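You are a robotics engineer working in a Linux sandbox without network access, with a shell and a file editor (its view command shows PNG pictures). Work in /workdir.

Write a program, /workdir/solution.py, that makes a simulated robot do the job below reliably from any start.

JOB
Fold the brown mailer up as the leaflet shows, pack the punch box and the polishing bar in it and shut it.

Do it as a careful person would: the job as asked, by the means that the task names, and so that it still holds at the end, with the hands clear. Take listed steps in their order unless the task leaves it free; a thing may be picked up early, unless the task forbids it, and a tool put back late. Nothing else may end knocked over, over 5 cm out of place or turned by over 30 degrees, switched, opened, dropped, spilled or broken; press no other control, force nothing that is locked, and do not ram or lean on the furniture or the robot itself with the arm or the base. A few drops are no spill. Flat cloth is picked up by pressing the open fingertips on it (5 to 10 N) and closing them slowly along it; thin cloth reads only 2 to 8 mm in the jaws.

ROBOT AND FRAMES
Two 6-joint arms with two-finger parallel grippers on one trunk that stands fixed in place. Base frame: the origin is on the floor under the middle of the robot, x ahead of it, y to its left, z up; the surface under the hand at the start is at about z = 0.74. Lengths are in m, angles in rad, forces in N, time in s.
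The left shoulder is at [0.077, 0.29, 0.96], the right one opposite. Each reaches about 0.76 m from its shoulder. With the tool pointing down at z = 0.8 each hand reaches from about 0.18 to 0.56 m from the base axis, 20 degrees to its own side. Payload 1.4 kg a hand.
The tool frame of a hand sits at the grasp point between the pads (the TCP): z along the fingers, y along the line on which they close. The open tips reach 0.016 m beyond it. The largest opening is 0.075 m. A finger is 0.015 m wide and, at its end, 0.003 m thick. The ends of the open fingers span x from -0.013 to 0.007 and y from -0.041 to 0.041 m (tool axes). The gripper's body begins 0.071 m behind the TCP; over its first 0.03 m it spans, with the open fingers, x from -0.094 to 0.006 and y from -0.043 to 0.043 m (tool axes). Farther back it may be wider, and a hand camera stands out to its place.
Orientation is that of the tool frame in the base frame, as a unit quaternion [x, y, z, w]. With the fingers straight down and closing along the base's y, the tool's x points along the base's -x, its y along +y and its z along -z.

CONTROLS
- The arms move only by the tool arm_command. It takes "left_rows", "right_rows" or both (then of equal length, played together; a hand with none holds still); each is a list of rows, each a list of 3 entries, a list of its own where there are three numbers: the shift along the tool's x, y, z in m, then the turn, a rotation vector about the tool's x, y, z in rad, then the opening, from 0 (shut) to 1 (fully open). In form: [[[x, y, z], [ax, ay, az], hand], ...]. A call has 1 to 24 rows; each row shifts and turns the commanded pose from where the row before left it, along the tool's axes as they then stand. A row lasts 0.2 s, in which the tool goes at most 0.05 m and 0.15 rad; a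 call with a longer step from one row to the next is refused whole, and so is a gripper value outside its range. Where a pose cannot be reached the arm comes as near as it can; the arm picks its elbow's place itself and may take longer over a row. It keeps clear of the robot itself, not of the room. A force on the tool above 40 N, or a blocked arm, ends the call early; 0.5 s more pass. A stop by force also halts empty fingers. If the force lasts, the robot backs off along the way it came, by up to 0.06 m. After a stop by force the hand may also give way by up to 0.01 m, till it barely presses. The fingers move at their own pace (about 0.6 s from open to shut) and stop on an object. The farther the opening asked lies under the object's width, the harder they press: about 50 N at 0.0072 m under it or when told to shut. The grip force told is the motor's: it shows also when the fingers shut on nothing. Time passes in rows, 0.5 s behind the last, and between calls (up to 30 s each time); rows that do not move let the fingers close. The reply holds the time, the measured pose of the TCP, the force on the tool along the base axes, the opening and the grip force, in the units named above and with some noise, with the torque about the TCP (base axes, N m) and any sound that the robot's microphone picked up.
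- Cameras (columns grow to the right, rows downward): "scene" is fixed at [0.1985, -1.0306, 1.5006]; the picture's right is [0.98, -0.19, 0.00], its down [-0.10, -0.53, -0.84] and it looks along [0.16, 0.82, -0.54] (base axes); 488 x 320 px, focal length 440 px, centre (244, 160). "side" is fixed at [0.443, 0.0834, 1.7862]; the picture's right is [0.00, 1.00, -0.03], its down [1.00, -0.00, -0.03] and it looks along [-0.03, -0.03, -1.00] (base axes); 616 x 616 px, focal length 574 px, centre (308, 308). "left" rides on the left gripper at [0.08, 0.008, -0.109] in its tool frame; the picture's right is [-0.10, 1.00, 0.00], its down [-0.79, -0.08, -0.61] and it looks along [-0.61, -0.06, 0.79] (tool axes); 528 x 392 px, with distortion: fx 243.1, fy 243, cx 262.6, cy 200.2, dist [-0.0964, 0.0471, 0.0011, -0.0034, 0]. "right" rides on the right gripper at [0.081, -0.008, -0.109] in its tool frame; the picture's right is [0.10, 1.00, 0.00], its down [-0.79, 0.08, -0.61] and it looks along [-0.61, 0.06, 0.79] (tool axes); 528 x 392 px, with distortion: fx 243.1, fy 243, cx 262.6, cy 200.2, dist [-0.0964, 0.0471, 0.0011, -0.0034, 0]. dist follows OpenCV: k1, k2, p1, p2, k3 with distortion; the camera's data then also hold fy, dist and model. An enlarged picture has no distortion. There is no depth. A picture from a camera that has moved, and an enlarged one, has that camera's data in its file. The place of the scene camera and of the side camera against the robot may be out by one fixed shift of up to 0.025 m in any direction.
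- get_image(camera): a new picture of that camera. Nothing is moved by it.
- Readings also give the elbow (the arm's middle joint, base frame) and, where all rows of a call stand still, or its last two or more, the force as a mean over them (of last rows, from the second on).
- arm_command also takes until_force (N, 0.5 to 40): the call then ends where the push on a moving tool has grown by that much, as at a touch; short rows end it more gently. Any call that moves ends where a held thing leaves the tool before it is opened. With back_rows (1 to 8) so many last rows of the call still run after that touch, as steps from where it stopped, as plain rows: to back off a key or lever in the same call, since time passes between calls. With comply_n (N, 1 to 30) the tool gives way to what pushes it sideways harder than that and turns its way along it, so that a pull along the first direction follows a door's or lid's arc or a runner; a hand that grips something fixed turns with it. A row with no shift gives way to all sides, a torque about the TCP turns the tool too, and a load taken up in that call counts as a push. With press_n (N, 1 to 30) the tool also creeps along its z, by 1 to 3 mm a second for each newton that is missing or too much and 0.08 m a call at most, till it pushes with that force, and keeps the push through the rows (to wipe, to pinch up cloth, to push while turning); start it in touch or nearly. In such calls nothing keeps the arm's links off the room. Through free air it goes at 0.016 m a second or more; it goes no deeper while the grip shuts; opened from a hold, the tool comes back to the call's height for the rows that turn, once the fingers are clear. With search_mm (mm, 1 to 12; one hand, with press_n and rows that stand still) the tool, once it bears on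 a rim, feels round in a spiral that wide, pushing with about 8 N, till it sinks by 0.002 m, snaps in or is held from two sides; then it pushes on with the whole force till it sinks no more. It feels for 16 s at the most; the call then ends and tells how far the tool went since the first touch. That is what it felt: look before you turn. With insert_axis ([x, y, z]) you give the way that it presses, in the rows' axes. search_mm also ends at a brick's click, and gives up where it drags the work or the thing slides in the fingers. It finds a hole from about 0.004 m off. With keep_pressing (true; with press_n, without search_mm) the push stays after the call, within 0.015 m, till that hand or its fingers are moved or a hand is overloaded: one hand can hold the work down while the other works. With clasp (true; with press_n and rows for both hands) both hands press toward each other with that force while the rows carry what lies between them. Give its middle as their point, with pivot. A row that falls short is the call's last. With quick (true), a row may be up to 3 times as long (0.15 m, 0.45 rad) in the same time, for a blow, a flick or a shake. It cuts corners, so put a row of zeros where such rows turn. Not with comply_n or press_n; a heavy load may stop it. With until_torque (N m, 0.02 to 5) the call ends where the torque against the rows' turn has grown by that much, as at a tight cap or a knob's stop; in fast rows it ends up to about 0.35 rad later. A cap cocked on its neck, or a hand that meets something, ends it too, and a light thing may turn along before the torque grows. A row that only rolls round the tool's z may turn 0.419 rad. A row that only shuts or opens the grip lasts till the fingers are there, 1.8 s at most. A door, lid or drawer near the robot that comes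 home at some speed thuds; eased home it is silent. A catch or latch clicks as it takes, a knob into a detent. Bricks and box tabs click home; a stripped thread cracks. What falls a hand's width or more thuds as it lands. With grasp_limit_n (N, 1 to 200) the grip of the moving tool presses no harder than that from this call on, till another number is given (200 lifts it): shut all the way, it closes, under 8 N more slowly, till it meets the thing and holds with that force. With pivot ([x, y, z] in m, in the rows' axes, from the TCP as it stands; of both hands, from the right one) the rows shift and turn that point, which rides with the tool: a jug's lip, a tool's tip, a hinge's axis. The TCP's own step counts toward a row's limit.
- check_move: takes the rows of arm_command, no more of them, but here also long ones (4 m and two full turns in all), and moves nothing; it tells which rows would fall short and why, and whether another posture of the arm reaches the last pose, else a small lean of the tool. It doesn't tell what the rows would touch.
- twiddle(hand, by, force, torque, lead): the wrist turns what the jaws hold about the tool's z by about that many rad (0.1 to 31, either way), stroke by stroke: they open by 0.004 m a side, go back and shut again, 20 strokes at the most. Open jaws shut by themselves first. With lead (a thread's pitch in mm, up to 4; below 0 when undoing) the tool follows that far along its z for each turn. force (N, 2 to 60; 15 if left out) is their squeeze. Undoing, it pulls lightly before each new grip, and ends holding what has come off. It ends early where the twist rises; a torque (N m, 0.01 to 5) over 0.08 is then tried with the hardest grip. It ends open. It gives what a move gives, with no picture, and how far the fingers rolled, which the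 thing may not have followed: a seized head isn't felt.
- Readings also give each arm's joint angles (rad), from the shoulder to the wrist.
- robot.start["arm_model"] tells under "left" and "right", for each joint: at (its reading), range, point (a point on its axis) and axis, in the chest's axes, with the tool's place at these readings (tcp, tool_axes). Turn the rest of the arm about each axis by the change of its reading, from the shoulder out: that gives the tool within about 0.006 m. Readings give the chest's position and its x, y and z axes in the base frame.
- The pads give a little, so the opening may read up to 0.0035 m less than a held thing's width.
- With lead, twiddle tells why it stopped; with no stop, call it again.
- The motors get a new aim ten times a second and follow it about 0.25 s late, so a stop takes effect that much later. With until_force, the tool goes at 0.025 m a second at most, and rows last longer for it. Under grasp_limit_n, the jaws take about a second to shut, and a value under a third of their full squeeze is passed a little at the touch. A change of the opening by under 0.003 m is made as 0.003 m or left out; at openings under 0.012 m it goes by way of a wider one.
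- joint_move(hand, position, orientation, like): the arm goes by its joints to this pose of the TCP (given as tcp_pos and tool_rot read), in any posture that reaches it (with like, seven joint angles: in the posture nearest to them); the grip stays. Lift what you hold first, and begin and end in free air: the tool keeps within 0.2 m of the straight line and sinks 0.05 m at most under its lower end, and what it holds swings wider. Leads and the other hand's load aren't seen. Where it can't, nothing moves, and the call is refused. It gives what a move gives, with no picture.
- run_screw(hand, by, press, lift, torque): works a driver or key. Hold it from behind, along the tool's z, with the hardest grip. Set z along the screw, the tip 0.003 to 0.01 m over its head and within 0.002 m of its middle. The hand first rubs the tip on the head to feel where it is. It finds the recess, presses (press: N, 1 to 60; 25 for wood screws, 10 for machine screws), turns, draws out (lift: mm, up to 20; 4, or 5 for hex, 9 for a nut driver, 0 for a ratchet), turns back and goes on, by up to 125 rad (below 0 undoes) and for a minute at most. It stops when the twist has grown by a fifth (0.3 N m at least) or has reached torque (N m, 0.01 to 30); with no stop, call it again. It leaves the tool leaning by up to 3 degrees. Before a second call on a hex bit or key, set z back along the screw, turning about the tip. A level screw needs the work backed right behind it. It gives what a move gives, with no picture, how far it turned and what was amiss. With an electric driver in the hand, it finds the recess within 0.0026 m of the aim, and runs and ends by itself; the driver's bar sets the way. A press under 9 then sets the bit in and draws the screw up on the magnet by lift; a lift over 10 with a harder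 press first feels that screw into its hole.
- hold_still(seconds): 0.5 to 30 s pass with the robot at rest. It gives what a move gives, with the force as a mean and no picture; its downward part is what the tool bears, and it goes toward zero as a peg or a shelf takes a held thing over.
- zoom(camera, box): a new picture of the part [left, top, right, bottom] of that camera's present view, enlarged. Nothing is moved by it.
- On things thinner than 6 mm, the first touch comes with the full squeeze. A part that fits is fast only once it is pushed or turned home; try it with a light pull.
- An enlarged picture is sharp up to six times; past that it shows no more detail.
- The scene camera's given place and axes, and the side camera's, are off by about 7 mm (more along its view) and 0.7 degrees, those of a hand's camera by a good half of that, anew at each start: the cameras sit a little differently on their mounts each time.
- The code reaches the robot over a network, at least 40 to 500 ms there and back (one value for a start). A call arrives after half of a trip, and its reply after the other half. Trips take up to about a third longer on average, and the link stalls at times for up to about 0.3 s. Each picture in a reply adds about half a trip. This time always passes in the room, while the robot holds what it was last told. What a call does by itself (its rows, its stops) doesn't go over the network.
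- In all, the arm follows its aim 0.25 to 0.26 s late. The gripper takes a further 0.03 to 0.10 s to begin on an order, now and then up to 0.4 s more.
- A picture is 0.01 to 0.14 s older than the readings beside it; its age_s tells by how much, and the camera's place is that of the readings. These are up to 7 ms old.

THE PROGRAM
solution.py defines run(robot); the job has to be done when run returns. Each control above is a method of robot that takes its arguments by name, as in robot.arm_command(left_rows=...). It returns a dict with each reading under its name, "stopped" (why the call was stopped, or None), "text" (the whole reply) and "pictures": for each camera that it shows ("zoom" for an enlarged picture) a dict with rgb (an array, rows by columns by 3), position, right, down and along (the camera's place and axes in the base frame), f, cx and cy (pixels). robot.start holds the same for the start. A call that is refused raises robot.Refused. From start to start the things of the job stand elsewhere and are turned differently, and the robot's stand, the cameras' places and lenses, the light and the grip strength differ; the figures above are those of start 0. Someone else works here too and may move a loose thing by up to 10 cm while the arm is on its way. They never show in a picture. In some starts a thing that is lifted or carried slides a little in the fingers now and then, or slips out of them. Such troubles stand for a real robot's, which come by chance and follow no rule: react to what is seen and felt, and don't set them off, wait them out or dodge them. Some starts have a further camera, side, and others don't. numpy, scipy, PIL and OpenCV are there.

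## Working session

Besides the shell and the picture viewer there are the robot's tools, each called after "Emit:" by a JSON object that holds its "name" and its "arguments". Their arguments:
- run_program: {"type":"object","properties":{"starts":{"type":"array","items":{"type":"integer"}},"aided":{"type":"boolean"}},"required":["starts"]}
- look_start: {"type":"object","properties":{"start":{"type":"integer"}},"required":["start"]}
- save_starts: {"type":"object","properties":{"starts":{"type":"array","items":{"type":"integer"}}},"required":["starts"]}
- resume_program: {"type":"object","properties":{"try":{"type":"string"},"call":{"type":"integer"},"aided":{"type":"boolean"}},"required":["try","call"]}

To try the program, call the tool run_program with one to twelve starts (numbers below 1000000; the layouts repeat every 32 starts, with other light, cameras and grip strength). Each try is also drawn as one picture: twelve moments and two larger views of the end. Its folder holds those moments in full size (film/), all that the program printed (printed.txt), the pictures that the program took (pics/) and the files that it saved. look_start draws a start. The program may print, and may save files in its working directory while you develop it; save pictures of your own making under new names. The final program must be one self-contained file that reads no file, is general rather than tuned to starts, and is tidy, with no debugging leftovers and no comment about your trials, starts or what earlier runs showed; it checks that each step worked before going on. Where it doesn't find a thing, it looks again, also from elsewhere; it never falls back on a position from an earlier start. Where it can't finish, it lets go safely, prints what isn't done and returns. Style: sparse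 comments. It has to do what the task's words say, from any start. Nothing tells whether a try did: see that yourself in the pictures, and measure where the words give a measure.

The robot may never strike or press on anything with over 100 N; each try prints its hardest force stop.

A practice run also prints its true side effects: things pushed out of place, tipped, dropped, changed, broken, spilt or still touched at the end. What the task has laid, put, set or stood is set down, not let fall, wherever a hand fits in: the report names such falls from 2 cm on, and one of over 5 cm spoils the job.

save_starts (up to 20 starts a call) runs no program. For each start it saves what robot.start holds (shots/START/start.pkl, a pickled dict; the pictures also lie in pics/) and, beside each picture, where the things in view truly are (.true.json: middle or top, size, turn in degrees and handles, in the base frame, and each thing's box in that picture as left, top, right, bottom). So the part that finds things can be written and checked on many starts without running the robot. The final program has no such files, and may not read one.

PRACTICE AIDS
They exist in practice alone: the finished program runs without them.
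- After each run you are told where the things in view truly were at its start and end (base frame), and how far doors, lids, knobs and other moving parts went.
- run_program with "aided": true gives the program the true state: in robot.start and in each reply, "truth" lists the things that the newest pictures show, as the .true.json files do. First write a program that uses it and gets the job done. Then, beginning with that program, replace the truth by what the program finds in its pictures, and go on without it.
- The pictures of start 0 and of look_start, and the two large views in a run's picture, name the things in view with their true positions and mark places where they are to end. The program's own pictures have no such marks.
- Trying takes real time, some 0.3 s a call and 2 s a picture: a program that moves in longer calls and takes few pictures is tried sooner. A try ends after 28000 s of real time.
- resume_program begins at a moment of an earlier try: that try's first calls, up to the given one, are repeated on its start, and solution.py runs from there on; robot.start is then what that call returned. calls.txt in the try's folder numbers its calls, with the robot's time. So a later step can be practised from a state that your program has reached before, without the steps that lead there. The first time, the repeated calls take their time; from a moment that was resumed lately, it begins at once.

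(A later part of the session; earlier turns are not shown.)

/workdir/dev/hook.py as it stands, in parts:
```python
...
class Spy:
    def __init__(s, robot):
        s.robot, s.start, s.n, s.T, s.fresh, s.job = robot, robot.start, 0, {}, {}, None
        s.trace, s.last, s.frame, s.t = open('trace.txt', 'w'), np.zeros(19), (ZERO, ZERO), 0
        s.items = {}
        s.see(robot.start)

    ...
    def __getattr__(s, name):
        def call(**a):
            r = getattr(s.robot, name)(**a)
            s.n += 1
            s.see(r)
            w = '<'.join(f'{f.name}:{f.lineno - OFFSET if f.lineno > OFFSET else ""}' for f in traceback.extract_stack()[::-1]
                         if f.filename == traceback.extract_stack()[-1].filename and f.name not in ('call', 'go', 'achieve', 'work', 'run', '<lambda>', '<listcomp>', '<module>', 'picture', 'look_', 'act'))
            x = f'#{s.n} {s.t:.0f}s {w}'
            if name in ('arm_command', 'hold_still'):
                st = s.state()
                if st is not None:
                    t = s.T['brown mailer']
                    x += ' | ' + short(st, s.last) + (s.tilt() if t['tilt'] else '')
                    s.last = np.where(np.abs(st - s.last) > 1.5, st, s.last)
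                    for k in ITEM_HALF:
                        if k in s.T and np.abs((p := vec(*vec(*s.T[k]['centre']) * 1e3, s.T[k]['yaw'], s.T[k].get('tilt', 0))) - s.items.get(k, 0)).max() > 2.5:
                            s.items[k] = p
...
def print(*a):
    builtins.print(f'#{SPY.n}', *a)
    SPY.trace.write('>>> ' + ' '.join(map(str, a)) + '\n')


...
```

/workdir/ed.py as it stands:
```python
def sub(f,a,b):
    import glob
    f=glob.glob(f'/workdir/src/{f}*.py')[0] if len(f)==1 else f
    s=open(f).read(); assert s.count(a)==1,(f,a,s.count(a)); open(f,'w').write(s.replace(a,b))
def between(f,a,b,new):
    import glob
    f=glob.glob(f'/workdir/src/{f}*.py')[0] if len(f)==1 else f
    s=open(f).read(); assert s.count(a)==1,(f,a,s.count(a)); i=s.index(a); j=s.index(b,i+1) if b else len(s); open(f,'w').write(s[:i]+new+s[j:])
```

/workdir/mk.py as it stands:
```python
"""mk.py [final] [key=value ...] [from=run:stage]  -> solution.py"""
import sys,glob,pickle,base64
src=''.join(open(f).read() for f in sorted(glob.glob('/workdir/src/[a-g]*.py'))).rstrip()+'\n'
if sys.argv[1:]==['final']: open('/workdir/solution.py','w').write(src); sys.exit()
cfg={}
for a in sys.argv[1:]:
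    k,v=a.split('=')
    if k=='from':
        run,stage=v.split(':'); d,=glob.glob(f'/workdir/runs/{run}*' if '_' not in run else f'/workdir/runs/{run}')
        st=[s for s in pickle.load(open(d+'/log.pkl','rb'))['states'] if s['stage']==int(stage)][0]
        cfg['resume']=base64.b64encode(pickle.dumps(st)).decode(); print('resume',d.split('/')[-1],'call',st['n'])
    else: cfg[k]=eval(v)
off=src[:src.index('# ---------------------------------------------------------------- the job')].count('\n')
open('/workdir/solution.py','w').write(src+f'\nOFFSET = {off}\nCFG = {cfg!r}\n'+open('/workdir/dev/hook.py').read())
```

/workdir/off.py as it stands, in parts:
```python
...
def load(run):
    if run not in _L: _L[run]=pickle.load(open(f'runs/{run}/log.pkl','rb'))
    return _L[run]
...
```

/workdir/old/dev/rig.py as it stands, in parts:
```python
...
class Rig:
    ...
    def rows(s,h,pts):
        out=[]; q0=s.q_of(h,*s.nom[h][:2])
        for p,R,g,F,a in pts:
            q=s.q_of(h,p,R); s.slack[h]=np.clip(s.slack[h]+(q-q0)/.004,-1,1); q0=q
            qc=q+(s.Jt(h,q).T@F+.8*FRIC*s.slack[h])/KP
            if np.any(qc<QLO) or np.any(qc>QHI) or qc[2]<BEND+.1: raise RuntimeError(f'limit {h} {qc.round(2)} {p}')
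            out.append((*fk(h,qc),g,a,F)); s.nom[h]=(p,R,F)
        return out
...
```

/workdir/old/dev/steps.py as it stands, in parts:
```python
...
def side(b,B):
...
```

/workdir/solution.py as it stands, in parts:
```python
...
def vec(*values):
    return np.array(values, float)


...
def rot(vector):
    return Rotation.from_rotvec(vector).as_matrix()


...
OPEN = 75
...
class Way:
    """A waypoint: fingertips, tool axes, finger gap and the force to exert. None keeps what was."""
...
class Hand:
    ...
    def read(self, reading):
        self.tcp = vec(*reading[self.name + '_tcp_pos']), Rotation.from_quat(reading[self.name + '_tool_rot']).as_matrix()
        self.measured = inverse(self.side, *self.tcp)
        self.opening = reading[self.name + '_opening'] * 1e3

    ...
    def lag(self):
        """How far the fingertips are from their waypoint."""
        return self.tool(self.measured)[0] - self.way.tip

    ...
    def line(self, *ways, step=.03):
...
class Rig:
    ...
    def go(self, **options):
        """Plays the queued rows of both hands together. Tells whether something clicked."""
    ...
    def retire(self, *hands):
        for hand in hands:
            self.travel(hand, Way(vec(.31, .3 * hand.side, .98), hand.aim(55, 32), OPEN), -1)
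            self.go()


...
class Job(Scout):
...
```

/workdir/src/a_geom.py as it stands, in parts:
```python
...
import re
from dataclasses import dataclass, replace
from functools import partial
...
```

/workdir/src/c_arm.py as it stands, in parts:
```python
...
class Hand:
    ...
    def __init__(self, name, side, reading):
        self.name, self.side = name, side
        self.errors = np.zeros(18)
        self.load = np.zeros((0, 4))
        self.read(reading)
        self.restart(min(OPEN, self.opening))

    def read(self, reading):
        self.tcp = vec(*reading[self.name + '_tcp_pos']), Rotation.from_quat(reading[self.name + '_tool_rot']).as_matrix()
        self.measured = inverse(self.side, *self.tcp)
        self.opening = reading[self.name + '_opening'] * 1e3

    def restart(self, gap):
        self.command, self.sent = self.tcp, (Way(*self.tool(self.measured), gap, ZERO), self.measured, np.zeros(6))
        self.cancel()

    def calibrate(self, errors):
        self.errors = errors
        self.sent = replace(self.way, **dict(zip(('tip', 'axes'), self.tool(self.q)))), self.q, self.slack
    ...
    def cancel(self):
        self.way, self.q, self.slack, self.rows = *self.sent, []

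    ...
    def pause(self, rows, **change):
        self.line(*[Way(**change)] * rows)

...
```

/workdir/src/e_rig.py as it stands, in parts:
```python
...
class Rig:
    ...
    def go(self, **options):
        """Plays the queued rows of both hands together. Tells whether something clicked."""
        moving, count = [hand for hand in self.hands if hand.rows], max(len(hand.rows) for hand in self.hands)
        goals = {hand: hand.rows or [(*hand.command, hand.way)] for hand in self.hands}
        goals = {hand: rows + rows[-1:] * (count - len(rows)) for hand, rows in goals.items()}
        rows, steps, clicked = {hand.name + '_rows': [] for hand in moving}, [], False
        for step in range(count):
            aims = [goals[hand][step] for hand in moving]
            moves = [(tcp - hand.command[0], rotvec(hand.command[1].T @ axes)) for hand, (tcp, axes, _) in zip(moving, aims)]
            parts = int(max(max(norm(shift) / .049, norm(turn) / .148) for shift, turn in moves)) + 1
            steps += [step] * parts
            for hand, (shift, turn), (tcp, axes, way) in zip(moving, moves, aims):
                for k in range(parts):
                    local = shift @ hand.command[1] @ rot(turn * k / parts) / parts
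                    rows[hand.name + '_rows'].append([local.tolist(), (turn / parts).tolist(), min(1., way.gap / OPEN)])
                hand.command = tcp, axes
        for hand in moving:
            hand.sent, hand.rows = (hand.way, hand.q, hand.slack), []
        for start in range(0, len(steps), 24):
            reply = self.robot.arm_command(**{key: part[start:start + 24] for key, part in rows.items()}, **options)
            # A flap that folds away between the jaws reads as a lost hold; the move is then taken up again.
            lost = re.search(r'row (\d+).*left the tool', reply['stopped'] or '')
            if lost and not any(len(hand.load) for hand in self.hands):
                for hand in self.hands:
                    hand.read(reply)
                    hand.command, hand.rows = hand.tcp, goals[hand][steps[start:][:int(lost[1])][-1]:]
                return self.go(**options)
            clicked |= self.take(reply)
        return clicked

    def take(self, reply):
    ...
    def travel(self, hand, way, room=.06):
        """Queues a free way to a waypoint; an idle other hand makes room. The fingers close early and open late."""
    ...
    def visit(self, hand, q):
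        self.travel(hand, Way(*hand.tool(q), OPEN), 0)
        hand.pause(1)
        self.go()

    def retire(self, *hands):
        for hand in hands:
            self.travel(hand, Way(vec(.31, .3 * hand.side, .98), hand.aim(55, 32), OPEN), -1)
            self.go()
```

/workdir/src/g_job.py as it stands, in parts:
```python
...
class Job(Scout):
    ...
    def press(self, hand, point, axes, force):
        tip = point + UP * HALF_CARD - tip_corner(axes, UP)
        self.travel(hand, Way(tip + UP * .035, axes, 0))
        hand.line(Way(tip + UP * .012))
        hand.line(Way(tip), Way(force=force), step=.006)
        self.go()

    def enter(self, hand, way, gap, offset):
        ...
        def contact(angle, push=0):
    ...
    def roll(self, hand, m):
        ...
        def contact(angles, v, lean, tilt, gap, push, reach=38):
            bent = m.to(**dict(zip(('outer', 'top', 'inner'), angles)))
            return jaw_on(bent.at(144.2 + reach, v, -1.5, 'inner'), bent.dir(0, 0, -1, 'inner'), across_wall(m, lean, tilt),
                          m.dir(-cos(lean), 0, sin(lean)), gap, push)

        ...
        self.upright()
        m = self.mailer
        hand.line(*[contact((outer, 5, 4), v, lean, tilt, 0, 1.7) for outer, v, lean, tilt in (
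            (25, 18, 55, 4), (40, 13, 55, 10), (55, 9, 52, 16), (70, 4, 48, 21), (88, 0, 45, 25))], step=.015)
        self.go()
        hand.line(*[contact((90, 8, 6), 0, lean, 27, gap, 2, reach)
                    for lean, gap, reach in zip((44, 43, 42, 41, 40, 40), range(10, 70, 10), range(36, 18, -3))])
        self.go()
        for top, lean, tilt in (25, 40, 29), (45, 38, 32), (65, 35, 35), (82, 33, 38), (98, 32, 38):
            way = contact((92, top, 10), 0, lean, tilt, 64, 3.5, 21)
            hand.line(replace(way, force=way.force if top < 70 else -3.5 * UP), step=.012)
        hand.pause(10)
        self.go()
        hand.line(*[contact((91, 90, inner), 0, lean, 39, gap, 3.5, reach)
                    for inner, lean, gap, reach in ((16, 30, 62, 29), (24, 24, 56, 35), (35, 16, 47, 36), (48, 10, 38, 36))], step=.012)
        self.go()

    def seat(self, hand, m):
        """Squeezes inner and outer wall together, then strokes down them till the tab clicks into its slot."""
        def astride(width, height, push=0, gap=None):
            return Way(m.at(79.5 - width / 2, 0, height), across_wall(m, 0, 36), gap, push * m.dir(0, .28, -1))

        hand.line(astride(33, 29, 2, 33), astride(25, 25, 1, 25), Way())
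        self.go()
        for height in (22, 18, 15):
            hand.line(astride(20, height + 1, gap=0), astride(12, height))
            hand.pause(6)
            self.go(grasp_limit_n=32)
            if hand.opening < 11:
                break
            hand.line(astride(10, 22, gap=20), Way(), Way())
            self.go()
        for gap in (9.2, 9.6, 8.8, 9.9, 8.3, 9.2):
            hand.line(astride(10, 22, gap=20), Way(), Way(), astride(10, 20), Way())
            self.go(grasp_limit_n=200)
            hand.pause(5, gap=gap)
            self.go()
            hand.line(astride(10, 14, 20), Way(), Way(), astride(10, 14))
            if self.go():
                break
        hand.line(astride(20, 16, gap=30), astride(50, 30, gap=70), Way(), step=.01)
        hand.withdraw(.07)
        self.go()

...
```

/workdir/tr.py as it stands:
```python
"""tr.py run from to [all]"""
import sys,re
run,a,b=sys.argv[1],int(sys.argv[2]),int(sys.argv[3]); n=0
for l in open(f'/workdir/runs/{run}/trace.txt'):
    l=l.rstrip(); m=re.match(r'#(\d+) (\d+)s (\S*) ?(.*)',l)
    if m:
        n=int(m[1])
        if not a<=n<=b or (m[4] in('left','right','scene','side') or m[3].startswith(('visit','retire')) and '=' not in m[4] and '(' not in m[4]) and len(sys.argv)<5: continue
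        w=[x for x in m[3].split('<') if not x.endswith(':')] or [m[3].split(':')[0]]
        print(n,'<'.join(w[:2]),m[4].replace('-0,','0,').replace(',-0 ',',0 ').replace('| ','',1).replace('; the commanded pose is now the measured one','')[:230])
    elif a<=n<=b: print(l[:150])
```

```bash
cd /workdir && python3 tr.py 068_start1 179 262 | cut -c1-200
```

```text
179 roll:357<fold_side:335 437,1,-86.7 back=68 oR=8 tR=5 iR=5 |l -56,74,98 e0,-2,0 F-2,-7,2 o2 |r 190,28,21 e0,-1,1 F2,2,-2 o0
180 upright:124<roll:359 436,1,-85.9 back=89 lid=2 |l -56,45,97 e-1,-1,-5 F-1,-3,12 o2 |r 191,27,21 e0,-1,1 F2,1,-1 o0
181 roll:363<fold_side:335 435,1,-86.0 oR=86 |l -56,46,97 e-1,-1,-5 F-1,0,13 o2 |r 81,7,105 e-3,-2,1 F0,4,-2 o0
182 roll:366<fold_side:335 435,1,-86.1 oR=90 tR=9 iR=7 |l -56,45,97 e-1,-2,-5 F-2,0,12 o2 |r 98,6,69 e-6,-2,1 F1,1,5 o60
183 roll:371<fold_side:335 435,1,-86.1 tR=83 iR=25 |l -56,45,97 e-1,-2,-5 F-1,0,12 o2 |r 81,8,41 e0,0,2 F1,-2,5 o64
184 roll:374<fold_side:335 435,1,-86.1 feR=89 oR=88 tR=86 iR=65 |l -56,45,97 e-1,-2,-5 F0,0,13 o2 |r 76,9,33 e8,2,-1 F2,-3,5 o38
185 seat:382<fold_side:340 435,1,-86.1 iR=70 |l -56,45,97 e-1,-2,-5 F0,-1,13 o2 |r 69,8,30 e-1,6,5 F2,-2,4 o25 tab46.92,5.33 o88.9 t85.7 b88.8
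186 seat:386<fold_side:340 435,1,-86.0 tR=69 iR=111 |l -56,45,97 e-1,-2,-5 F0,0,14 o2 |r 77,8,30 e0,6,8 F0,-1,5 o8.8/29N tab71.55,1.55 o90.0 t69.2 b88.9
187 seat:393<fold_side:340 435,1,-86.0 tR=72 iR=95 |l -56,45,97 e-1,-2,-5 F0,1,13 o2 |r 74,8,24 e-4,6,4 F-1,2,2 o20 tab58.75,2.88 o89.0 t72.4 b88.9
188 seat:395<fold_side:340 435,1,-86.0 tR=70 iR=110 |l -56,45,97 e-1,-2,-5 F-1,0,12 o2 |r 77,5,22 e-1,3,2 F0,0,3 o9.4/3N tab71.53,1.51 o90.0 t69.6 b88.7
189 seat:397<fold_side:340 435,1,-85.9 tR=78 iR=102 |l -56,46,97 e-1,-2,-5 F0,0,13 o2 |r 77,3,7 e0,1,-7 F-2,1,0 o9.4/3N tab71.57,0.59 o89.7 t77.8 b88.7
190 seat:393<fold_side:340 435,1,-86.0 |l -56,45,97 e-1,-2,-5 F0,1,13 o2 |r 78,4,21 e1,2,1 F1,1,0 o20 tab70.34,0.74 o89.6 t76.8 b88.7
191 seat:395<fold_side:340 435,1,-86.0 |l -56,45,97 e-1,-2,-5 F0,-1,12 o2 |r 77,4,21 e-1,2,1 F0,0,0 o9.4/4N tab71.49,0.69 o89.7 t77.0 b88.7
192 seat:397<fold_side:340 435,1,-86.0 |l -56,45,97 e-1,-2,-5 F0,0,13 o2 |r 76,1,8 e-1,-1,-6 F-2,1,-3 o9.6/3N tab71.57,0.58 o89.7 t77.9 b88.8
193 seat:393<fold_side:340 434,1,-86.0 |l -56,46,97 e-1,-2,-5 F0,0,13 o2 |r 76,4,22 e-1,1,2 F0,-1,1 o20 tab70.44,0.70 o89.6 t77.1 b88.6
194 seat:395<fold_side:340 438,-1,-86.8 tilt1(u1,v1) |l -55,47,105 e2,4,2 F0,0,-2 o2 |r 76,3,24 e1,3,4 F0,1,0 o8.6/52N tab71.69,0.64 o89.7 t77.4 b88.6 stopped=stopped in row 3 (right hand): the held t
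195 seat:395<fold_side:340 434,-1,-86.1 |l -56,46,97 e0,-2,-6 F0,1,14 o2 |r 76,3,21 e0,0,1 F-1,1,1 o8.6/52N tab71.69,0.63 o89.7 t77.5 b88.6
196 seat:397<fold_side:340 434,-1,-86.1 |l -56,46,96 e0,-2,-6 F1,2,13 o2 |r 76,4,21 e0,0,7 F3,-5,8 o8.6/52N tab71.58,0.62 o89.7 t77.6 b88.8
197 seat:393<fold_side:340 434,-1,-86.1 |l -56,46,97 e0,-2,-6 F1,2,14 o2 |r 76,1,20 e0,-2,0 F0,0,0 o20 tab70.34,0.74 o89.6 t76.8 b88.8
198 seat:395<fold_side:340 434,-1,-86.1 |l -56,46,97 e0,-2,-6 F0,1,14 o2 |r 76,1,19 e0,-3,-1 F1,-1,1 o9.6/2N tab71.59,0.67 o89.7 t77.1 b88.8
199 seat:397<fold_side:340 434,-1,-86.1 |l -57,45,97 e0,-3,-6 F1,2,13 o2 |r 76,-1,7 e0,-5,-7 F0,0,-2 o9.6/3N tab71.55,0.49 o89.7 t78.7 b89.0
200 seat:393<fold_side:340 434,-1,-86.1 |l -57,45,97 e0,-3,-6 F0,1,13 o2 |r 77,1,17 e1,-3,-3 F0,1,0 o20 tab70.31,0.62 o89.6 t77.8 b89.0
201 seat:395<fold_side:340 434,-1,-86.1 |l -57,45,97 e0,-3,-6 F2,2,15 o2 |r 76,0,17 e0,-3,-3 F0,-1,0 o8.8/31N tab71.57,0.57 o89.7 t78.0 b89.0
202 seat:397<fold_side:340 434,-1,-86.0 |l -57,45,97 e0,-3,-6 F-1,2,14 o2 |r 76,1,16 e0,-3,2 F-1,0,6 o8.8/31N tab71.56,0.51 o89.7 t78.5 b89.3
203 seat:393<fold_side:340 434,-1,-86.0 |l -57,45,97 e0,-3,-6 F0,2,13 o2 |r 77,1,17 e1,-2,-3 F0,0,0 o20 tab70.32,0.63 o89.6 t77.7 b89.3
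204 seat:395<fold_side:340 434,-1,-86.0 |l -57,45,97 e0,-3,-6 F0,2,14 o2 |r 76,1,17 e0,-3,-3 F0,0,0 o8.6/51N tab71.67,0.56 o89.7 t78.1 b89.3
205 seat:397<fold_side:340 434,-1,-86.1 lid=0 |l -57,45,97 e0,-3,-6 F1,4,14 o2 |r 77,1,17 e1,-2,3 F1,-5,3 o8.6/51N tab71.67,0.55 o89.7 t78.2 b89.5
206 seat:401<fold_side:340 434,-1,-86.0 |l -56,45,97 e0,-4,-6 F0,3,15 o2 |r 56,-43,84 e0,-5,-3 F-3,5,-2 o69 tab70.33,0.67 o89.6 t77.4 b89.6
207 lock:410<fold_side:341 434,-1,-86.0 tR=87 iR=93 |l -56,44,97 e0,-4,-6 F0,3,14 o2 |r 72,1,104 e-1,-2,-1 F-3,3,-3 o0 tab70.37,-0.42 o89.5 t86.6 b90.2 heard=click
208 visit 434,-1,-85.8 front=88 |l -56,44,97 e0,-4,-6 F1,2,13 o2 |r 37,-60,201 e0,-2,0 F0,-1,-1 o75
look 434,-1,-85.8 front=88 feR=89 (0.0s)
>>> 473s stage 6 lock the right side wall: ok
214 carry:111<hold_lid:97 436,-1,-89.6 back=91 lid=10 tilt2(u0,v-2) |l -56,42,102 e0,-3,0 F-1,-4,2 o2
215 let_go:139<hold_lid:98 435,-1,-90.0 |l -126,34,137 e-1,-4,-7 F1,1,-2 o34
look 435,-1,-90.0 (0.0s)
222 pinch:67<hold_lid:102 433,-1,-90.1 |r 55,38,100 e-1,-2,-1 F1,-1,0 o2
224 carry:111<hold_lid:104 436,1,-93.8 |r 55,39,101 e-3,-3,-1 F0,2,0 o2
look 436,1,-93.6 (0.0s)
230 roll:351<fold_side:335 427,0,-96.6 lid=12 tilt14(u0,v13) |r 55,21,118 e1,-1,-4 F-1,4,1 o2
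231 roll:354<fold_side:335 427,0,-96.2 tilt14(u0,v13) |l -198,13,2 e-4,-11,-4 F-4,5,-2 o0
232 roll:357<fold_side:335 433,-2,-93.2 oL=7 tL=5 iL=4 tilt2(u1,v-2) |l -194,18,18 e-3,-10,-3 F-3,3,-1 o0 |r 55,40,101 e0,-4,-1 F3,-10,3 o2
233 upright:124<roll:359 432,-1,-94.0 lid=-2 |l -194,16,18 e-3,-11,-3 F-3,2,-1 o0 |r 57,45,96 e3,-5,-7 F1,-1,14 o2
234 upright:133<roll:359 432,-1,-94.0 |l -194,16,18 e-3,-11,-3 F-2,1,-2 o0 |r 57,43,97 e3,1,-6 F0,4,11 o2
235 upright:133<roll:359 432,-1,-94.0 |l -194,16,18 e-3,-11,-3 F-2,3,-2 o0 |r 56,42,96 e2,2,-6 F0,5,11 o2
236 roll:363<fold_side:335 429,-2,-92.7 wR=2 oL=85 tL=7 |l -83,-9,99 e2,-9,-5 F-2,6,-2 o0 |r 57,43,96 e2,2,-6 F2,4,12 o2
237 roll:366<fold_side:335 429,-2,-92.7 beL=90 oL=90 |l -102,-10,65 e3,-10,-3 F0,0,3 o60 |r 57,43,96 e3,2,-6 F1,4,13 o2
238 roll:371<fold_side:335 429,-2,-93.0 tL=99 iL=14 |l -83,-10,37 e-1,-9,-2 F0,-2,5 o64 |r 57,43,96 e3,2,-6 F1,5,12 o2
239 roll:374<fold_side:335 429,-2,-93.0 feL=92 iL=58 |l -77,-8,29 e-9,-7,-6 F1,2,2 o38 |r 57,43,96 e3,1,-6 F1,4,12 o2
240 seat:382<fold_side:340 429,-2,-93.0 |l -68,-11,26 e3,-4,1 F1,0,2 o25 |r 57,43,96 e2,1,-6 F0,5,12 o2 tab47.66,2.84 o90.0 t98.7 b91.3
241 seat:386<fold_side:340 429,-2,-93.1 tL=80 iL=86 |l -71,-10,26 e6,-3,4 F0,0,5 o17 |r 57,43,96 e2,1,-6 F1,4,13 o2 tab57.13,1.83 o90.2 t80.5 b91.3
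242 seat:390<fold_side:340 429,-1,-93.2 feL=90 oL=89 tL=83 iL=82 |l -72,-11,25 e6,-4,3 F1,0,2 o20 |r 56,43,96 e2,1,-6 F1,3,12 o2 tab55.91,2.33 o88.8 t83.4 b91.3
243 seat:386<fold_side:340 429,-1,-93.1 oL=90 tL=71 iL=102 |l -73,-11,25 e4,-4,7 F-2,-3,6 o13 |r 57,43,96 e2,1,-6 F1,4,12 o2 tab64.02,1.70 o90.4 t71.1 b91.3
244 seat:390<fold_side:340 429,-2,-93.1 tL=77 iL=93 |l -75,-12,24 e3,-5,2 F2,1,1 o20 |r 56,42,96 e2,1,-6 F0,4,12 o2 tab60.95,1.79 o89.1 t77.2 b91.3
245 seat:386<fold_side:340 429,-1,-93.8 tL=70 iL=110 |l -75,-12,23 e1,-5,8 F-1,-4,7 o8.6/34N |r 57,43,96 e2,1,-6 F2,4,12 o2 tab71.62,1.45 o90.2 t69.9 b91.3
246 seat:393<fold_side:340 429,-1,-93.8 iL=109 |l -77,-12,21 e0,-5,1 F1,0,2 o20 |r 57,43,96 e2,0,-6 F-1,4,13 o2 tab69.85,1.53 o89.8 t69.8 b91.3
247 seat:395<fold_side:340 429,-1,-93.8 tL=73 iL=107 |l -76,-12,20 e1,-5,0 F0,-2,2 o9.6/1N |r 56,43,96 e2,0,-6 F1,4,12 o2 tab71.50,1.12 o89.9 t73.1 b91.3
248 seat:397<fold_side:340 429,-1,-93.8 front=87 tL=83 iL=98 |l -74,-9,13 e3,-1,-1 F-1,0,-2 o9.6/2N |r 56,42,96 e2,0,-6 F1,3,13 o2 tab71.57,0.01 o89.6 t82.8 b91.3 heard=click
249 seat:401<fold_side:340 428,-1,-93.4 front=89 |l -58,-56,82 e-1,-8,-4 F3,5,-2 o70 |r 57,43,96 e2,0,-6 F2,4,14 o2 tab70.32,0.04 o89.6 t82.7 b91.3
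250 lock:410<fold_side:341 428,-1,-93.8 tL=95 iL=84 |l -76,-12,100 e-1,-5,-5 F0,0,-2 o0 |r 57,43,96 e2,-1,-6 F1,3,12 o2 tab70.27,-1.42 o89.6 t94.8 b91.3
look 428,-1,-93.8 feL=89 tL=95 iL=84 (0.0s)
>>> 555s stage 7 lock the left side wall: ok
```

```bash
cd /workdir && python3 mk.py final && cat >> solution.py <<'E'


def run(robot):
    np.set_printoptions(precision=1, suppress=True)
    job = Job(robot)
    hand = job.left

    def loop(tag):
        out = []
        for tip, aim in (((.42, .2, .9), (60, 40, 40)), ((.38, .1, .86), (45, 25, 0)), ((.31, .3, .98), (55, 32, 0))):
            hand.line(Way(vec(*tip), hand.aim(*aim), OPEN), Way())
            job.go()
            out.append(hand.lag() * 1e3)
        print(tag, *out)

    job.retire(*job.hands)
    loop('plain')
    loop('plain')
    hand.command = hand.command[0] + vec(.006, -.005, .008), hand.command[1] @ rot(vec(.02, 0, 0))
    loop('offset')
    for _ in range(2):
        r = robot.joint_move(hand='left', position=hand.command[0].tolist(), orientation=Rotation.from_matrix(hand.command[1]).as_quat().tolist())
        hand.read(r)
        print(r['time'], hand.lag() * 1e3, r['text'][:200])
        loop('synced')
E
```

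```text
(no output)
```

Emit:
{"name": "run_program", "arguments": {"starts": [1], "aided": true}}

```text
start 1: the program ran to its end; ended at 44 s after 19 calls; force stops 0; side effects: none; picture: runs/069_start1/film.png
truly, at the start (base frame, m): brown mailer middle [0.453, -0.016, 0.741], turned 11.0 degrees; punch box middle [0.335, 0.335, 0.748], turned -161.0 degrees; brown mailer inside top [0.452, -0.013, 0.743], turned 11.0 degrees; polishing bar middle [0.556, -0.209, 0.748], turned -111.0 degrees; brown mailer tuck flap middle [0.41, 0.203, 0.741], turned to -0.0 degrees (shut 90.0, open 0.0); brown mailer left lid wing middle [0.337, 0.116, 0.741], turned to 0.0 degrees (shut 90.0, open 0.0); brown mailer lid middle [0.424, 0.133, 0.741], turned to -0.0 degrees (shut 90.0, open 0.0); brown mailer left back ear middle [0.345, 0.039, 0.741], turned to 0.0 degrees (shut 90.0, open 0.0); brown mailer back wall middle [0.438, 0.059, 0.741], turned to -0.0 degrees (shut 90.0, open 0.0); brown mailer right lid wing middle [0.51, 0.15, 0.741], turned to 0.0 degrees (shut 90.0, open 0.0); brown mailer right back ear middle [0.532, 0.076, 0.741], turned to 0.0 degrees (shut 90.0, open 0.0); brown mailer left outer wall middle [0.347, -0.037, 0.741], turned to -0.0 degrees (shut 90.0, open 0.0); brown mailer left wall top middle [0.315, -0.044, 0.741], turned to -0.0 degrees (shut 90.0, open 0.0); brown mailer left inner wall middle [0.283, -0.05, 0.741], turned to -0.0 degrees (shut 90.0, open 0.0); brown mailer right outer wall middle [0.559, 0.004, 0.741], turned to -0.0 degrees (shut 90.0, open 0.0); white tray middle [0.45, -0.56, 0.752], turned -90.0 degrees
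truly, at the end (base frame, m): brown mailer middle [0.453, -0.016, 0.741], turned 11.0 degrees; punch box middle [0.335, 0.335, 0.748], turned -161.0 degrees; brown mailer inside top [0.452, -0.013, 0.743], turned 11.0 degrees; polishing bar middle [0.556, -0.209, 0.748], turned -111.0 degrees; brown mailer tuck flap middle [0.41, 0.203, 0.741], turned to -0.0 degrees (shut 90.0, open 0.0); brown mailer left lid wing middle [0.337, 0.116, 0.741], turned to 0.0 degrees (shut 90.0, open 0.0); brown mailer lid middle [0.424, 0.133, 0.741], turned to -0.0 degrees (shut 90.0, open 0.0); brown mailer left front ear middle [0.374, -0.109, 0.741], turned to -0.0 degrees (shut 90.0, open 0.0); brown mailer right lid wing middle [0.51, 0.15, 0.741], turned to 0.0 degrees (shut 90.0, open 0.0); brown mailer left inner wall middle [0.283, -0.05, 0.741], turned to -0.0 degrees (shut 90.0, open 0.0); brown mailer left back ear middle [0.345, 0.039, 0.741], turned to 0.0 degrees (shut 90.0, open 0.0); brown mailer left wall top middle [0.315, -0.044, 0.741], turned to -0.0 degrees (shut 90.0, open 0.0); brown mailer front wall middle [0.468, -0.092, 0.741], turned to 0.0 degrees (shut 90.0, open 0.0); brown mailer left outer wall middle [0.347, -0.037, 0.741], turned to -0.0 degrees (shut 90.0, open 0.0); brown mailer back wall middle [0.438, 0.059, 0.741], turned to -0.0 degrees (shut 90.0, open 0.0); white tray middle [0.45, -0.56, 0.752], turned -90.0 degrees
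truly, parts that move: brown mailer tuck flap turns from 90 (shut) to 0 (open) degrees: -0 at the start, -0 to -0 on the way, -0 at the end; brown mailer left lid wing turns from 90 (shut) to 0 (open) degrees: 0 at the start, 0 to 0 on the way, 0 at the end; brown mailer lid turns from 90 (shut) to 0 (open) degrees: -0 at the start, -0 to -0 on the way, -0 at the end; brown mailer left back ear turns from 90 (shut) to 0 (open) degrees: 0 at the start, 0 to 0 on the way, 0 at the end; brown mailer back wall turns from 90 (shut) to 0 (open) degrees: -0 at the start, -0 to -0 on the way, -0 at the end; brown mailer right lid wing turns from 90 (shut) to 0 (open) degrees: 0 at the start, 0 to 0 on the way, 0 at the end; brown mailer right back ear turns from 90 (shut) to 0 (open) degrees: 0 at the start, 0 to 0 on the way, 0 at the end; brown mailer left outer wall turns from 90 (shut) to 0 (open) degrees: -0 at the start, -0 to -0 on the way, -0 at the end
plain [ 0.5 -1.1  0.1] [ 0.8 -1.1  1.8] [-0.8  0.2 -0.5]
plain [ 0.6 -0.5  0.9] [ 0.7 -2.2  1.8] [ 1.  -1.2 -0. ]
offset [-3.7  5.8 -6.8] [-0.5  4.9 -8.2] [-5.3  4.9 -6.8]
28.6 [0.5 1.1 1.6] time: 28.6
left_tcp_pos: [0.3068, 0.3078, 0.9973]
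left_tool_rot: [0.445, 0.851, -0.12, 0.252]
left_contact_force: [-5.6, -2.1, -4.9]
left_torque: [0.14, -0.15, 0.0]
left_opening: 0.0749
left_finger_fo
synced [ 0.2 -0.6  1.2] [ 1.5 -1.9  2.1] [-0.   0.  -1.5]
36.8 [-0.1  0.9 -0.6] time: 36.8
left_tcp_pos: [0.3063, 0.3077, 0.9951]
left_tool_rot: [0.444, 0.852, -0.124, 0.248]
left_contact_force: [2.6, -1.4, 1.3]
left_torque: [0.06, 0.07, 0.11]
left_opening: 0.0749
left_finger_for
synced [ 2.7 -0.   0.4] [ 1.5 -2.6  0.6] [-0.8 -0.6  0.3]
```

```bash
cd /workdir && cat > t.py <<'E'
from ed import *
between('g',"        for height in (22, 18, 15):","            self.go(grasp_limit_n=200)\n            hand.pause(5, gap=gap)",'''        for height in (22, 15, 14, 13):
            hand.line(astride(20, height + 1, gap=0), astride(12, height))
            hand.pause(6)
            self.go(grasp_limit_n=40)
            if hand.opening < 11:
                break
            hand.line(astride(24, 22, gap=27), Way(), Way(), astride(24, 15, 2), Way())
            self.go()
        for gap in (9.2, 9.6, 9.3):
            hand.line(astride(10, 22, gap=20), Way(), Way(), astride(10, 20), Way())
''')
sub('g',"(82, 33, 38), (98, 32, 38):\n","(80, 33, 38), (88, 32, 38):\n")
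sub('g',"        hand.pause(10)\n        self.go()\n        hand.line(*[contact((91, 90, inner)","        self.go()\n        hand.line(*[contact((91, 90, inner)")
sub('g',"Squeezes inner and outer wall together, then strokes down them till the tab clicks into its slot.","Squeezes inner and outer wall together, then strokes lightly down them to draw the tab into its slot.")
sub('c',"""        self.opening = reading[self.name + '_opening'] * 1e3
""","""        self.opening, self.angles = reading[self.name + '_opening'] * 1e3, list(reading[self.name + '_joint angles'])
""")
sub('c',"""        self.restart(min(OPEN, self.opening))
""","""        self.restart(min(OPEN, self.opening))
        self.adrift = False
""")
sub('c',"""np.zeros(6))
        self.cancel()

    def calibrate""","""np.zeros(6))
        self.adrift = True
        self.cancel()

    def calibrate""")
sub('e',"""                    hand.read(reply)
                    hand.command, hand.rows = hand.tcp, goals[hand][steps[start:][:int(lost[1])][-1]:]
""","""                    before = hand.tcp
                    hand.read(reply)
                    hand.command, hand.adrift = hand.tcp if hand in moving else before, True
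                    hand.rows = goals[hand][steps[start:][:int(lost[1])][-1]:]
""")
sub('e',"""        hand.pause(1)
        self.go()

    def retire(self, *hands):
        for hand in hands:
            self.travel(hand, Way(vec(.31, .3 * hand.side, .98), hand.aim(55, 32), OPEN), -1)
            self.go()
""","""        hand.pause(1)
        self.anchor(hand)

    def retire(self, *hands):
        for hand in hands:
            self.travel(hand, Way(vec(.31, .3 * hand.side, .98), hand.aim(55, 32), OPEN), -1)
            self.anchor(hand)

    def anchor(self, hand):
        \"\"\"Plays the queued rows. After a stop the commanded pose is known only roughly; a joint move sets it anew.\"\"\"
        self.go()
        if hand.adrift:
            with suppress(self.robot.Refused):
                self.take(self.robot.joint_move(hand=hand.name, position=hand.command[0].tolist(), like=hand.angles,
                                                orientation=Rotation.from_matrix(hand.command[1]).as_quat().tolist()))
            hand.adrift = False
""")
sub('a',"from dataclasses import","from contextlib import suppress\nfrom dataclasses import")
sub('dev/hook.py',"        s.items = {}\n","        s.items, s.Refused = {}, robot.Refused\n")
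sub('dev/hook.py',"if name in ('arm_command', 'hold_still'):","if name in ('arm_command', 'hold_still', 'joint_move'):")
E
python3 t.py; Q=1 python3 dry.py 1 | tail -3
python3 - <<'E'
exec(open('/workdir/off.py').read())
for r in sorted(glob.glob('runs/06[3-8]*')):
    L=load(r[5:]); print(r[5:],len(L['looks']),[ (l['n'],','.join(l['worked'])[:12]) for l in L['looks']][:40] if '064_start1'==r[5:] else '')
E
```

```text
1 0.25 ok 243 calls 690 s 100 pics cpu 11
    park pun -1000->[  0.27   0.34 -90.  ] 41
    park pol -20->[ 0.55 -0.37  0.  ] 35
063_start0 7 
063_start15 10 
063_start6 7 
064_start1 27 [(68, ''), (77, ''), (83, ''), (97, 'lid'), (106, 'front,lid'), (122, 'front,lid'), (138, 'back,lid'), (157, 'front_earL,b'), (176, 'front_earR,b'), (185, ''), (205, 'outerR,topR,'), (214, ''), (222, ''), (244, 'outerL,topL,'), (252, ''), (265, 'floor'), (274, ''), (283, ''), (296, 'floor'), (304, ''), (319, 'wingR'), (333, 'tuck'), (352, 'wingL,lid'), (361, 'lid,tuck'), (372, 'lid,tuck'), (383, 'lid,tuck'), (393, 'lid,tuck')]
064_start12 19 
064_start15 18 
065_start1 13 
065_start12 20 
065_start15 17 
066_start1 3 
067_start1 6 
068_start1 5 
```

```bash
cd /workdir && wc -l src/*.py && cat src/a_*.py src/b_*.py
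```

```text
  103 src/a_geom.py
  146 src/b_mailer.py
  206 src/c_arm.py
  325 src/d_vision.py
  188 src/e_rig.py
  179 src/f_scout.py
  733 src/g_job.py
 1880 total
"""Folds the brown mailer up, packs the punch box and the polishing bar in it and shuts it.

Base-frame lengths are in m. Places on the mailer and finger gaps are in mm, creases and yaws in degrees.
"""
import itertools
import re
from contextlib import suppress
from dataclasses import dataclass, replace
from functools import partial

import cv2
import numpy as np
from scipy.optimize import least_squares, minimize
from scipy.sparse.csgraph import dijkstra
from scipy.spatial.distance import cdist
from scipy.spatial.transform import Rotation


class Trouble(Exception):
    """A step could not be carried through."""


# ---------------------------------------------------------------- geometry

def vec(*values):
    return np.array(values, float)


def norm(v):
    return np.linalg.norm(v, axis=-1)


def unit(v):
    return v / np.maximum(norm(v), 1e-12)[..., None]


def sin(degrees):
    return np.sin(np.radians(degrees))


def cos(degrees):
    return np.cos(np.radians(degrees))


def wrap(degrees, period=360):
    return (degrees + period / 2) % period - period / 2


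def rot(vector):
    return Rotation.from_rotvec(vector).as_matrix()


def rotvec(matrix):
    return Rotation.from_matrix(matrix).as_rotvec()


def about(axis, degrees):
    return rot(axis * np.radians(degrees))


def axes_of(x, z):
    return np.stack([x, np.cross(z, x), z], -1)


AHEAD, LEFT, UP = np.eye(3)
ZERO = np.zeros(3)
DOWN = np.diag([-1., 1., -1.])
TABLE = .74


def box_distance(points, boxes):
    """Signed distance from each point to the nearest of the boxes (axes, middle, half size)."""
    axes, middle, half = (np.array(part) for part in zip(*boxes))
    local = points.reshape(-1, 3) @ axes - middle[:, None] @ axes
    out = np.abs(local) - half[:, None]
    return (norm(np.maximum(out, 0)) + np.minimum(out.max(-1), 0)).min(0).reshape(points.shape[:-1])


def upright_box(low, high):
    return np.eye(3), (vec(*low) + high) / 2, (vec(*high) - low) / 2


def in_polygon(outline, points):
    a, b = outline[:, None], np.roll(outline, -1, 0)[:, None]
    rise = b[..., 1] - a[..., 1]
    cut = a[..., 0] + (points[:, 1] - a[..., 1]) * (b[..., 0] - a[..., 0]) / np.where(rise == 0, 1, rise)
    return (((a[..., 1] > points[:, 1]) != (b[..., 1] > points[:, 1])) & (points[:, 0] < cut)).sum(0) % 2 == 1


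def apart(balls, others):
    """Distance from each ball (x, y, z, radius) to the nearest of the others."""
    gaps = cdist(balls[..., :3].reshape(-1, 3), others[:, :3]) - others[:, 3]
    return gaps.min(1).reshape(balls.shape[:-1]) - balls[..., 3]


def shaded(eye, points, balls):
    """Which points are hidden from the eye by the balls."""
    ray, to = unit(points - eye), balls[:, :3] - eye
    along = ray @ to.T
    hit = (to * to).sum(1) - along ** 2 < balls[:, 3] ** 2
    return (hit & (along > 0) & (along - balls[:, 3] < norm(points - eye)[:, None])).any(1)


# ---------------------------------------------------------------- the mailer

def cut_blank():
    """name: (parent, hinge point, hinge axis, outline) for each panel of the flat blank."""
    def both(half):
        return half + [(-u, v) for u, v in half[::-1]]

    ear = [(75, 50), (114, 50), (117.5, 53.5), (117.5, 87.7), (93.5, 102.5), (75, 103.5)]
    panels = {
        'floor': (None, (0, 0), (0, 0), both([(78, -47.5), (78, 47.5)])),
        'front': ('floor', (0, -47.5), (-1, 0),
                  both([(5.5, -96.8), (9.5, -100.8), (11, -106.3), (75, -106.3), (75, -47.5)])),
        'back': ('floor', (0, 47.5), (1, 0), both([(75, 47.5), (75, 106.5)])),
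        'lid': ('back', (0, 106.5), (1, 0), both([(67, 106.5), (67, 198)])),
        'tuck': ('lid', (0, 198), (1, 0), both([(62, 198), (62, 229.5), (59.3, 239.5), (52, 246.8), (42, 249.5)]))}
    for end, sign in (('R', 1), ('L', -1)):
        for name, parent, hinge, outline in (
                ('front_ear', 'front', 75, [(u, -v) for u, v in ear]),
                ('back_ear', 'back', 75, ear),
                ('outer', 'floor', 78, [(78, -48.6), (137.3, -48.6), (137.3, 48.6), (78, 48.6)]),
                ('top', 'outer' + end, 137.3, [(137.3, -44.3), (144.2, -44.3), (144.2, 44.3), (137.3, 44.3)]),
                ('inner', 'top' + end, 144.2, [(144.2, -44.3), (200.7, -41.5), (200.7, 41.5), (144.2, 44.3)]),
                ('wing', 'lid', 67, [(67, 107.5), (84.5, 112), (101, 125), (116.3, 146.5), (116.3, 172.5), (67, 190)])):
            panels[name + end] = (parent, (sign * hinge, 0), (0, -sign), [(sign * u, v) for u, v in outline])
    for name, (parent, point, axis, outline) in panels.items():
        outline = vec(*outline) / 1e3
        if cv2.contourArea(outline.astype('f4'), True) < 0:
            outline = outline[::-1]
        panels[name] = (parent, vec(*point, 0) / 1e3, vec(*axis, 0), outline)
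    return panels


PANELS = cut_blank()
NAMES = list(PANELS)
PARENT = [NAMES.index(panel[0] or 'floor') for panel in PANELS.values()]
HINGE_POINT, HINGE_AXIS = (np.array([panel[k] for panel in PANELS.values()]) for k in (1, 2))
OUTLINE = [panel[3] for panel in PANELS.values()]
HALF_CARD = .0015


def carried_panels():
    """carried[i, j] tells whether panel j moves with the hinge of panel i."""
    carried = np.eye(len(NAMES), dtype=bool)
    for j in range(1, len(NAMES)):
        carried[:, j] |= carried[:, PARENT[j]]
    return carried


def cut_edges(step=.005):
    """Panel, place and outward normal of points along the blank's cut edges."""
    rows = []
    for i, outline in enumerate(OUTLINE):
        for a, b in zip(outline, np.roll(outline, -1, 0)):
            count, along = max(1, round(norm(b - a) / step)), unit(b - a)
            points = a + (b - a) * ((np.arange(count) + .5) / count)[:, None]
            out = vec(along[1], -along[0])
            joined = np.any([in_polygon(other, points + out * .0004) for other in OUTLINE], 0)
            tab = (np.abs(points[:, 0]) > .2) & (np.abs(points[:, 1]) < .012)
            rows += [(i, *point, 0, *out, 0) for point in points[~joined & ~tab]]
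    rows = np.array(rows)
    return rows[:, 0].astype(int), rows[:, 1:4], rows[:, 4:]


CARRIED = carried_panels()
EDGE_PANEL, EDGE_POINT, EDGE_OUT = cut_edges()


class Mailer:
    """The floor's place (x, y, yaw) and the 16 creases (0 flat, 90 folded), as a hand of one side sees them.

    Places on it are given in the flat blank: w toward that side, v toward the lid, z to the inside.
    """

    def __init__(self, state, side=-1, rock=0, lift=0):
        self.state, self.side = np.array(state, float), side
        self.pose = self.state[:3]
        turns = rot(HINGE_AXIS * np.radians(np.r_[0, self.state[3:]])[:, None])
        flat = about(UP, self.pose[2])
        axes = [about(flat[:, 0], rock) @ flat]
        keel = vec(0, -.0475 * np.sign(rock), 0)
        origins = [vec(*self.pose[:2], TABLE + HALF_CARD + lift / 1e3) + (flat - axes[0]) @ keel]
        for i in range(1, len(NAMES)):
            parent = PARENT[i]
            axes.append(axes[parent] @ turns[i])
            origins.append(origins[parent] + (axes[parent] - axes[i]) @ HINGE_POINT[i])
        self.axes, self.origins = np.array(axes), np.array(origins)

    def index(self, panel):
        return NAMES.index(panel if panel in PANELS else panel + ('L' if self.side > 0 else 'R'))

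    def __getitem__(self, panel):
        return self.state[2 + self.index(panel)]

    def of(self, hand):
        return Mailer(self.state, hand.side)

    def to(self, pose=None, rock=0, lift=0, **creases):
        state = self.state.copy()
        state[:3] = self.pose if pose is None else pose
        for panel, angle in creases.items():
            state[2 + self.index(panel)] = angle
        return Mailer(state, self.side, rock, lift)

    def toward(self, pose, part):
        step = vec(*pose) - self.pose
        return self.pose + vec(*step[:2], wrap(step[2])) * part

    def dir(self, w, v, z, panel='floor'):
        return self.axes[self.index(panel)] @ vec(-self.side * w, v, z)

    def at(self, w, v, z, panel='floor'):
        return self.origins[self.index(panel)] + self.dir(w, v, z, panel) / 1e3

    def grip(self, panel, w, v, heading, camera, force=None):
        """A pinch on a panel: the fingers point along the heading in its plane, the camera to either side."""
        z = self.dir(cos(heading), sin(heading), 0, panel)
        x = self.dir(sin(heading), -cos(heading), 0, panel) * camera
        return Way(self.at(w, v, 0, panel), axes_of(x, z), force=force)

    def corners(self):
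        return np.vstack([origin + outline @ axes[:, :2].T
                          for axes, origin, outline in zip(self.axes, self.origins, OUTLINE)])

    def boxes(self):
        return [(axes, origin + axes[:, :2] @ (outline.max(0) + outline.min(0)) / 2,
                 vec(*np.ptp(outline, axis=0) / 2, HALF_CARD))
                for axes, origin, outline in zip(self.axes, self.origins, OUTLINE)]

    def sight(self, eye, points, own):
        """Which points have a panel other than their own in front of them, and which have one behind."""
        covered, backed = np.zeros((2, len(points)), bool)
        length = norm(points - eye)
        for i, outline in enumerate(OUTLINE):
            start, ray = (eye - self.origins[i]) @ self.axes[i], (points - eye) @ self.axes[i]
            part = (np.sign(start[2]) * HALF_CARD - start[2]) / np.where(ray[:, 2] == 0, 1e-9, ray[:, 2])
            hit = (part > 0) & (own != i) & in_polygon(outline, start[:2] + part[:, None] * ray[:, :2])
            nearer = (1 - part) * length > .002
            covered |= hit & nearer
            backed |= hit & ~nearer
        return covered, backed


def flat_blank(pose):
    return Mailer([*pose] + [0] * 16)
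```

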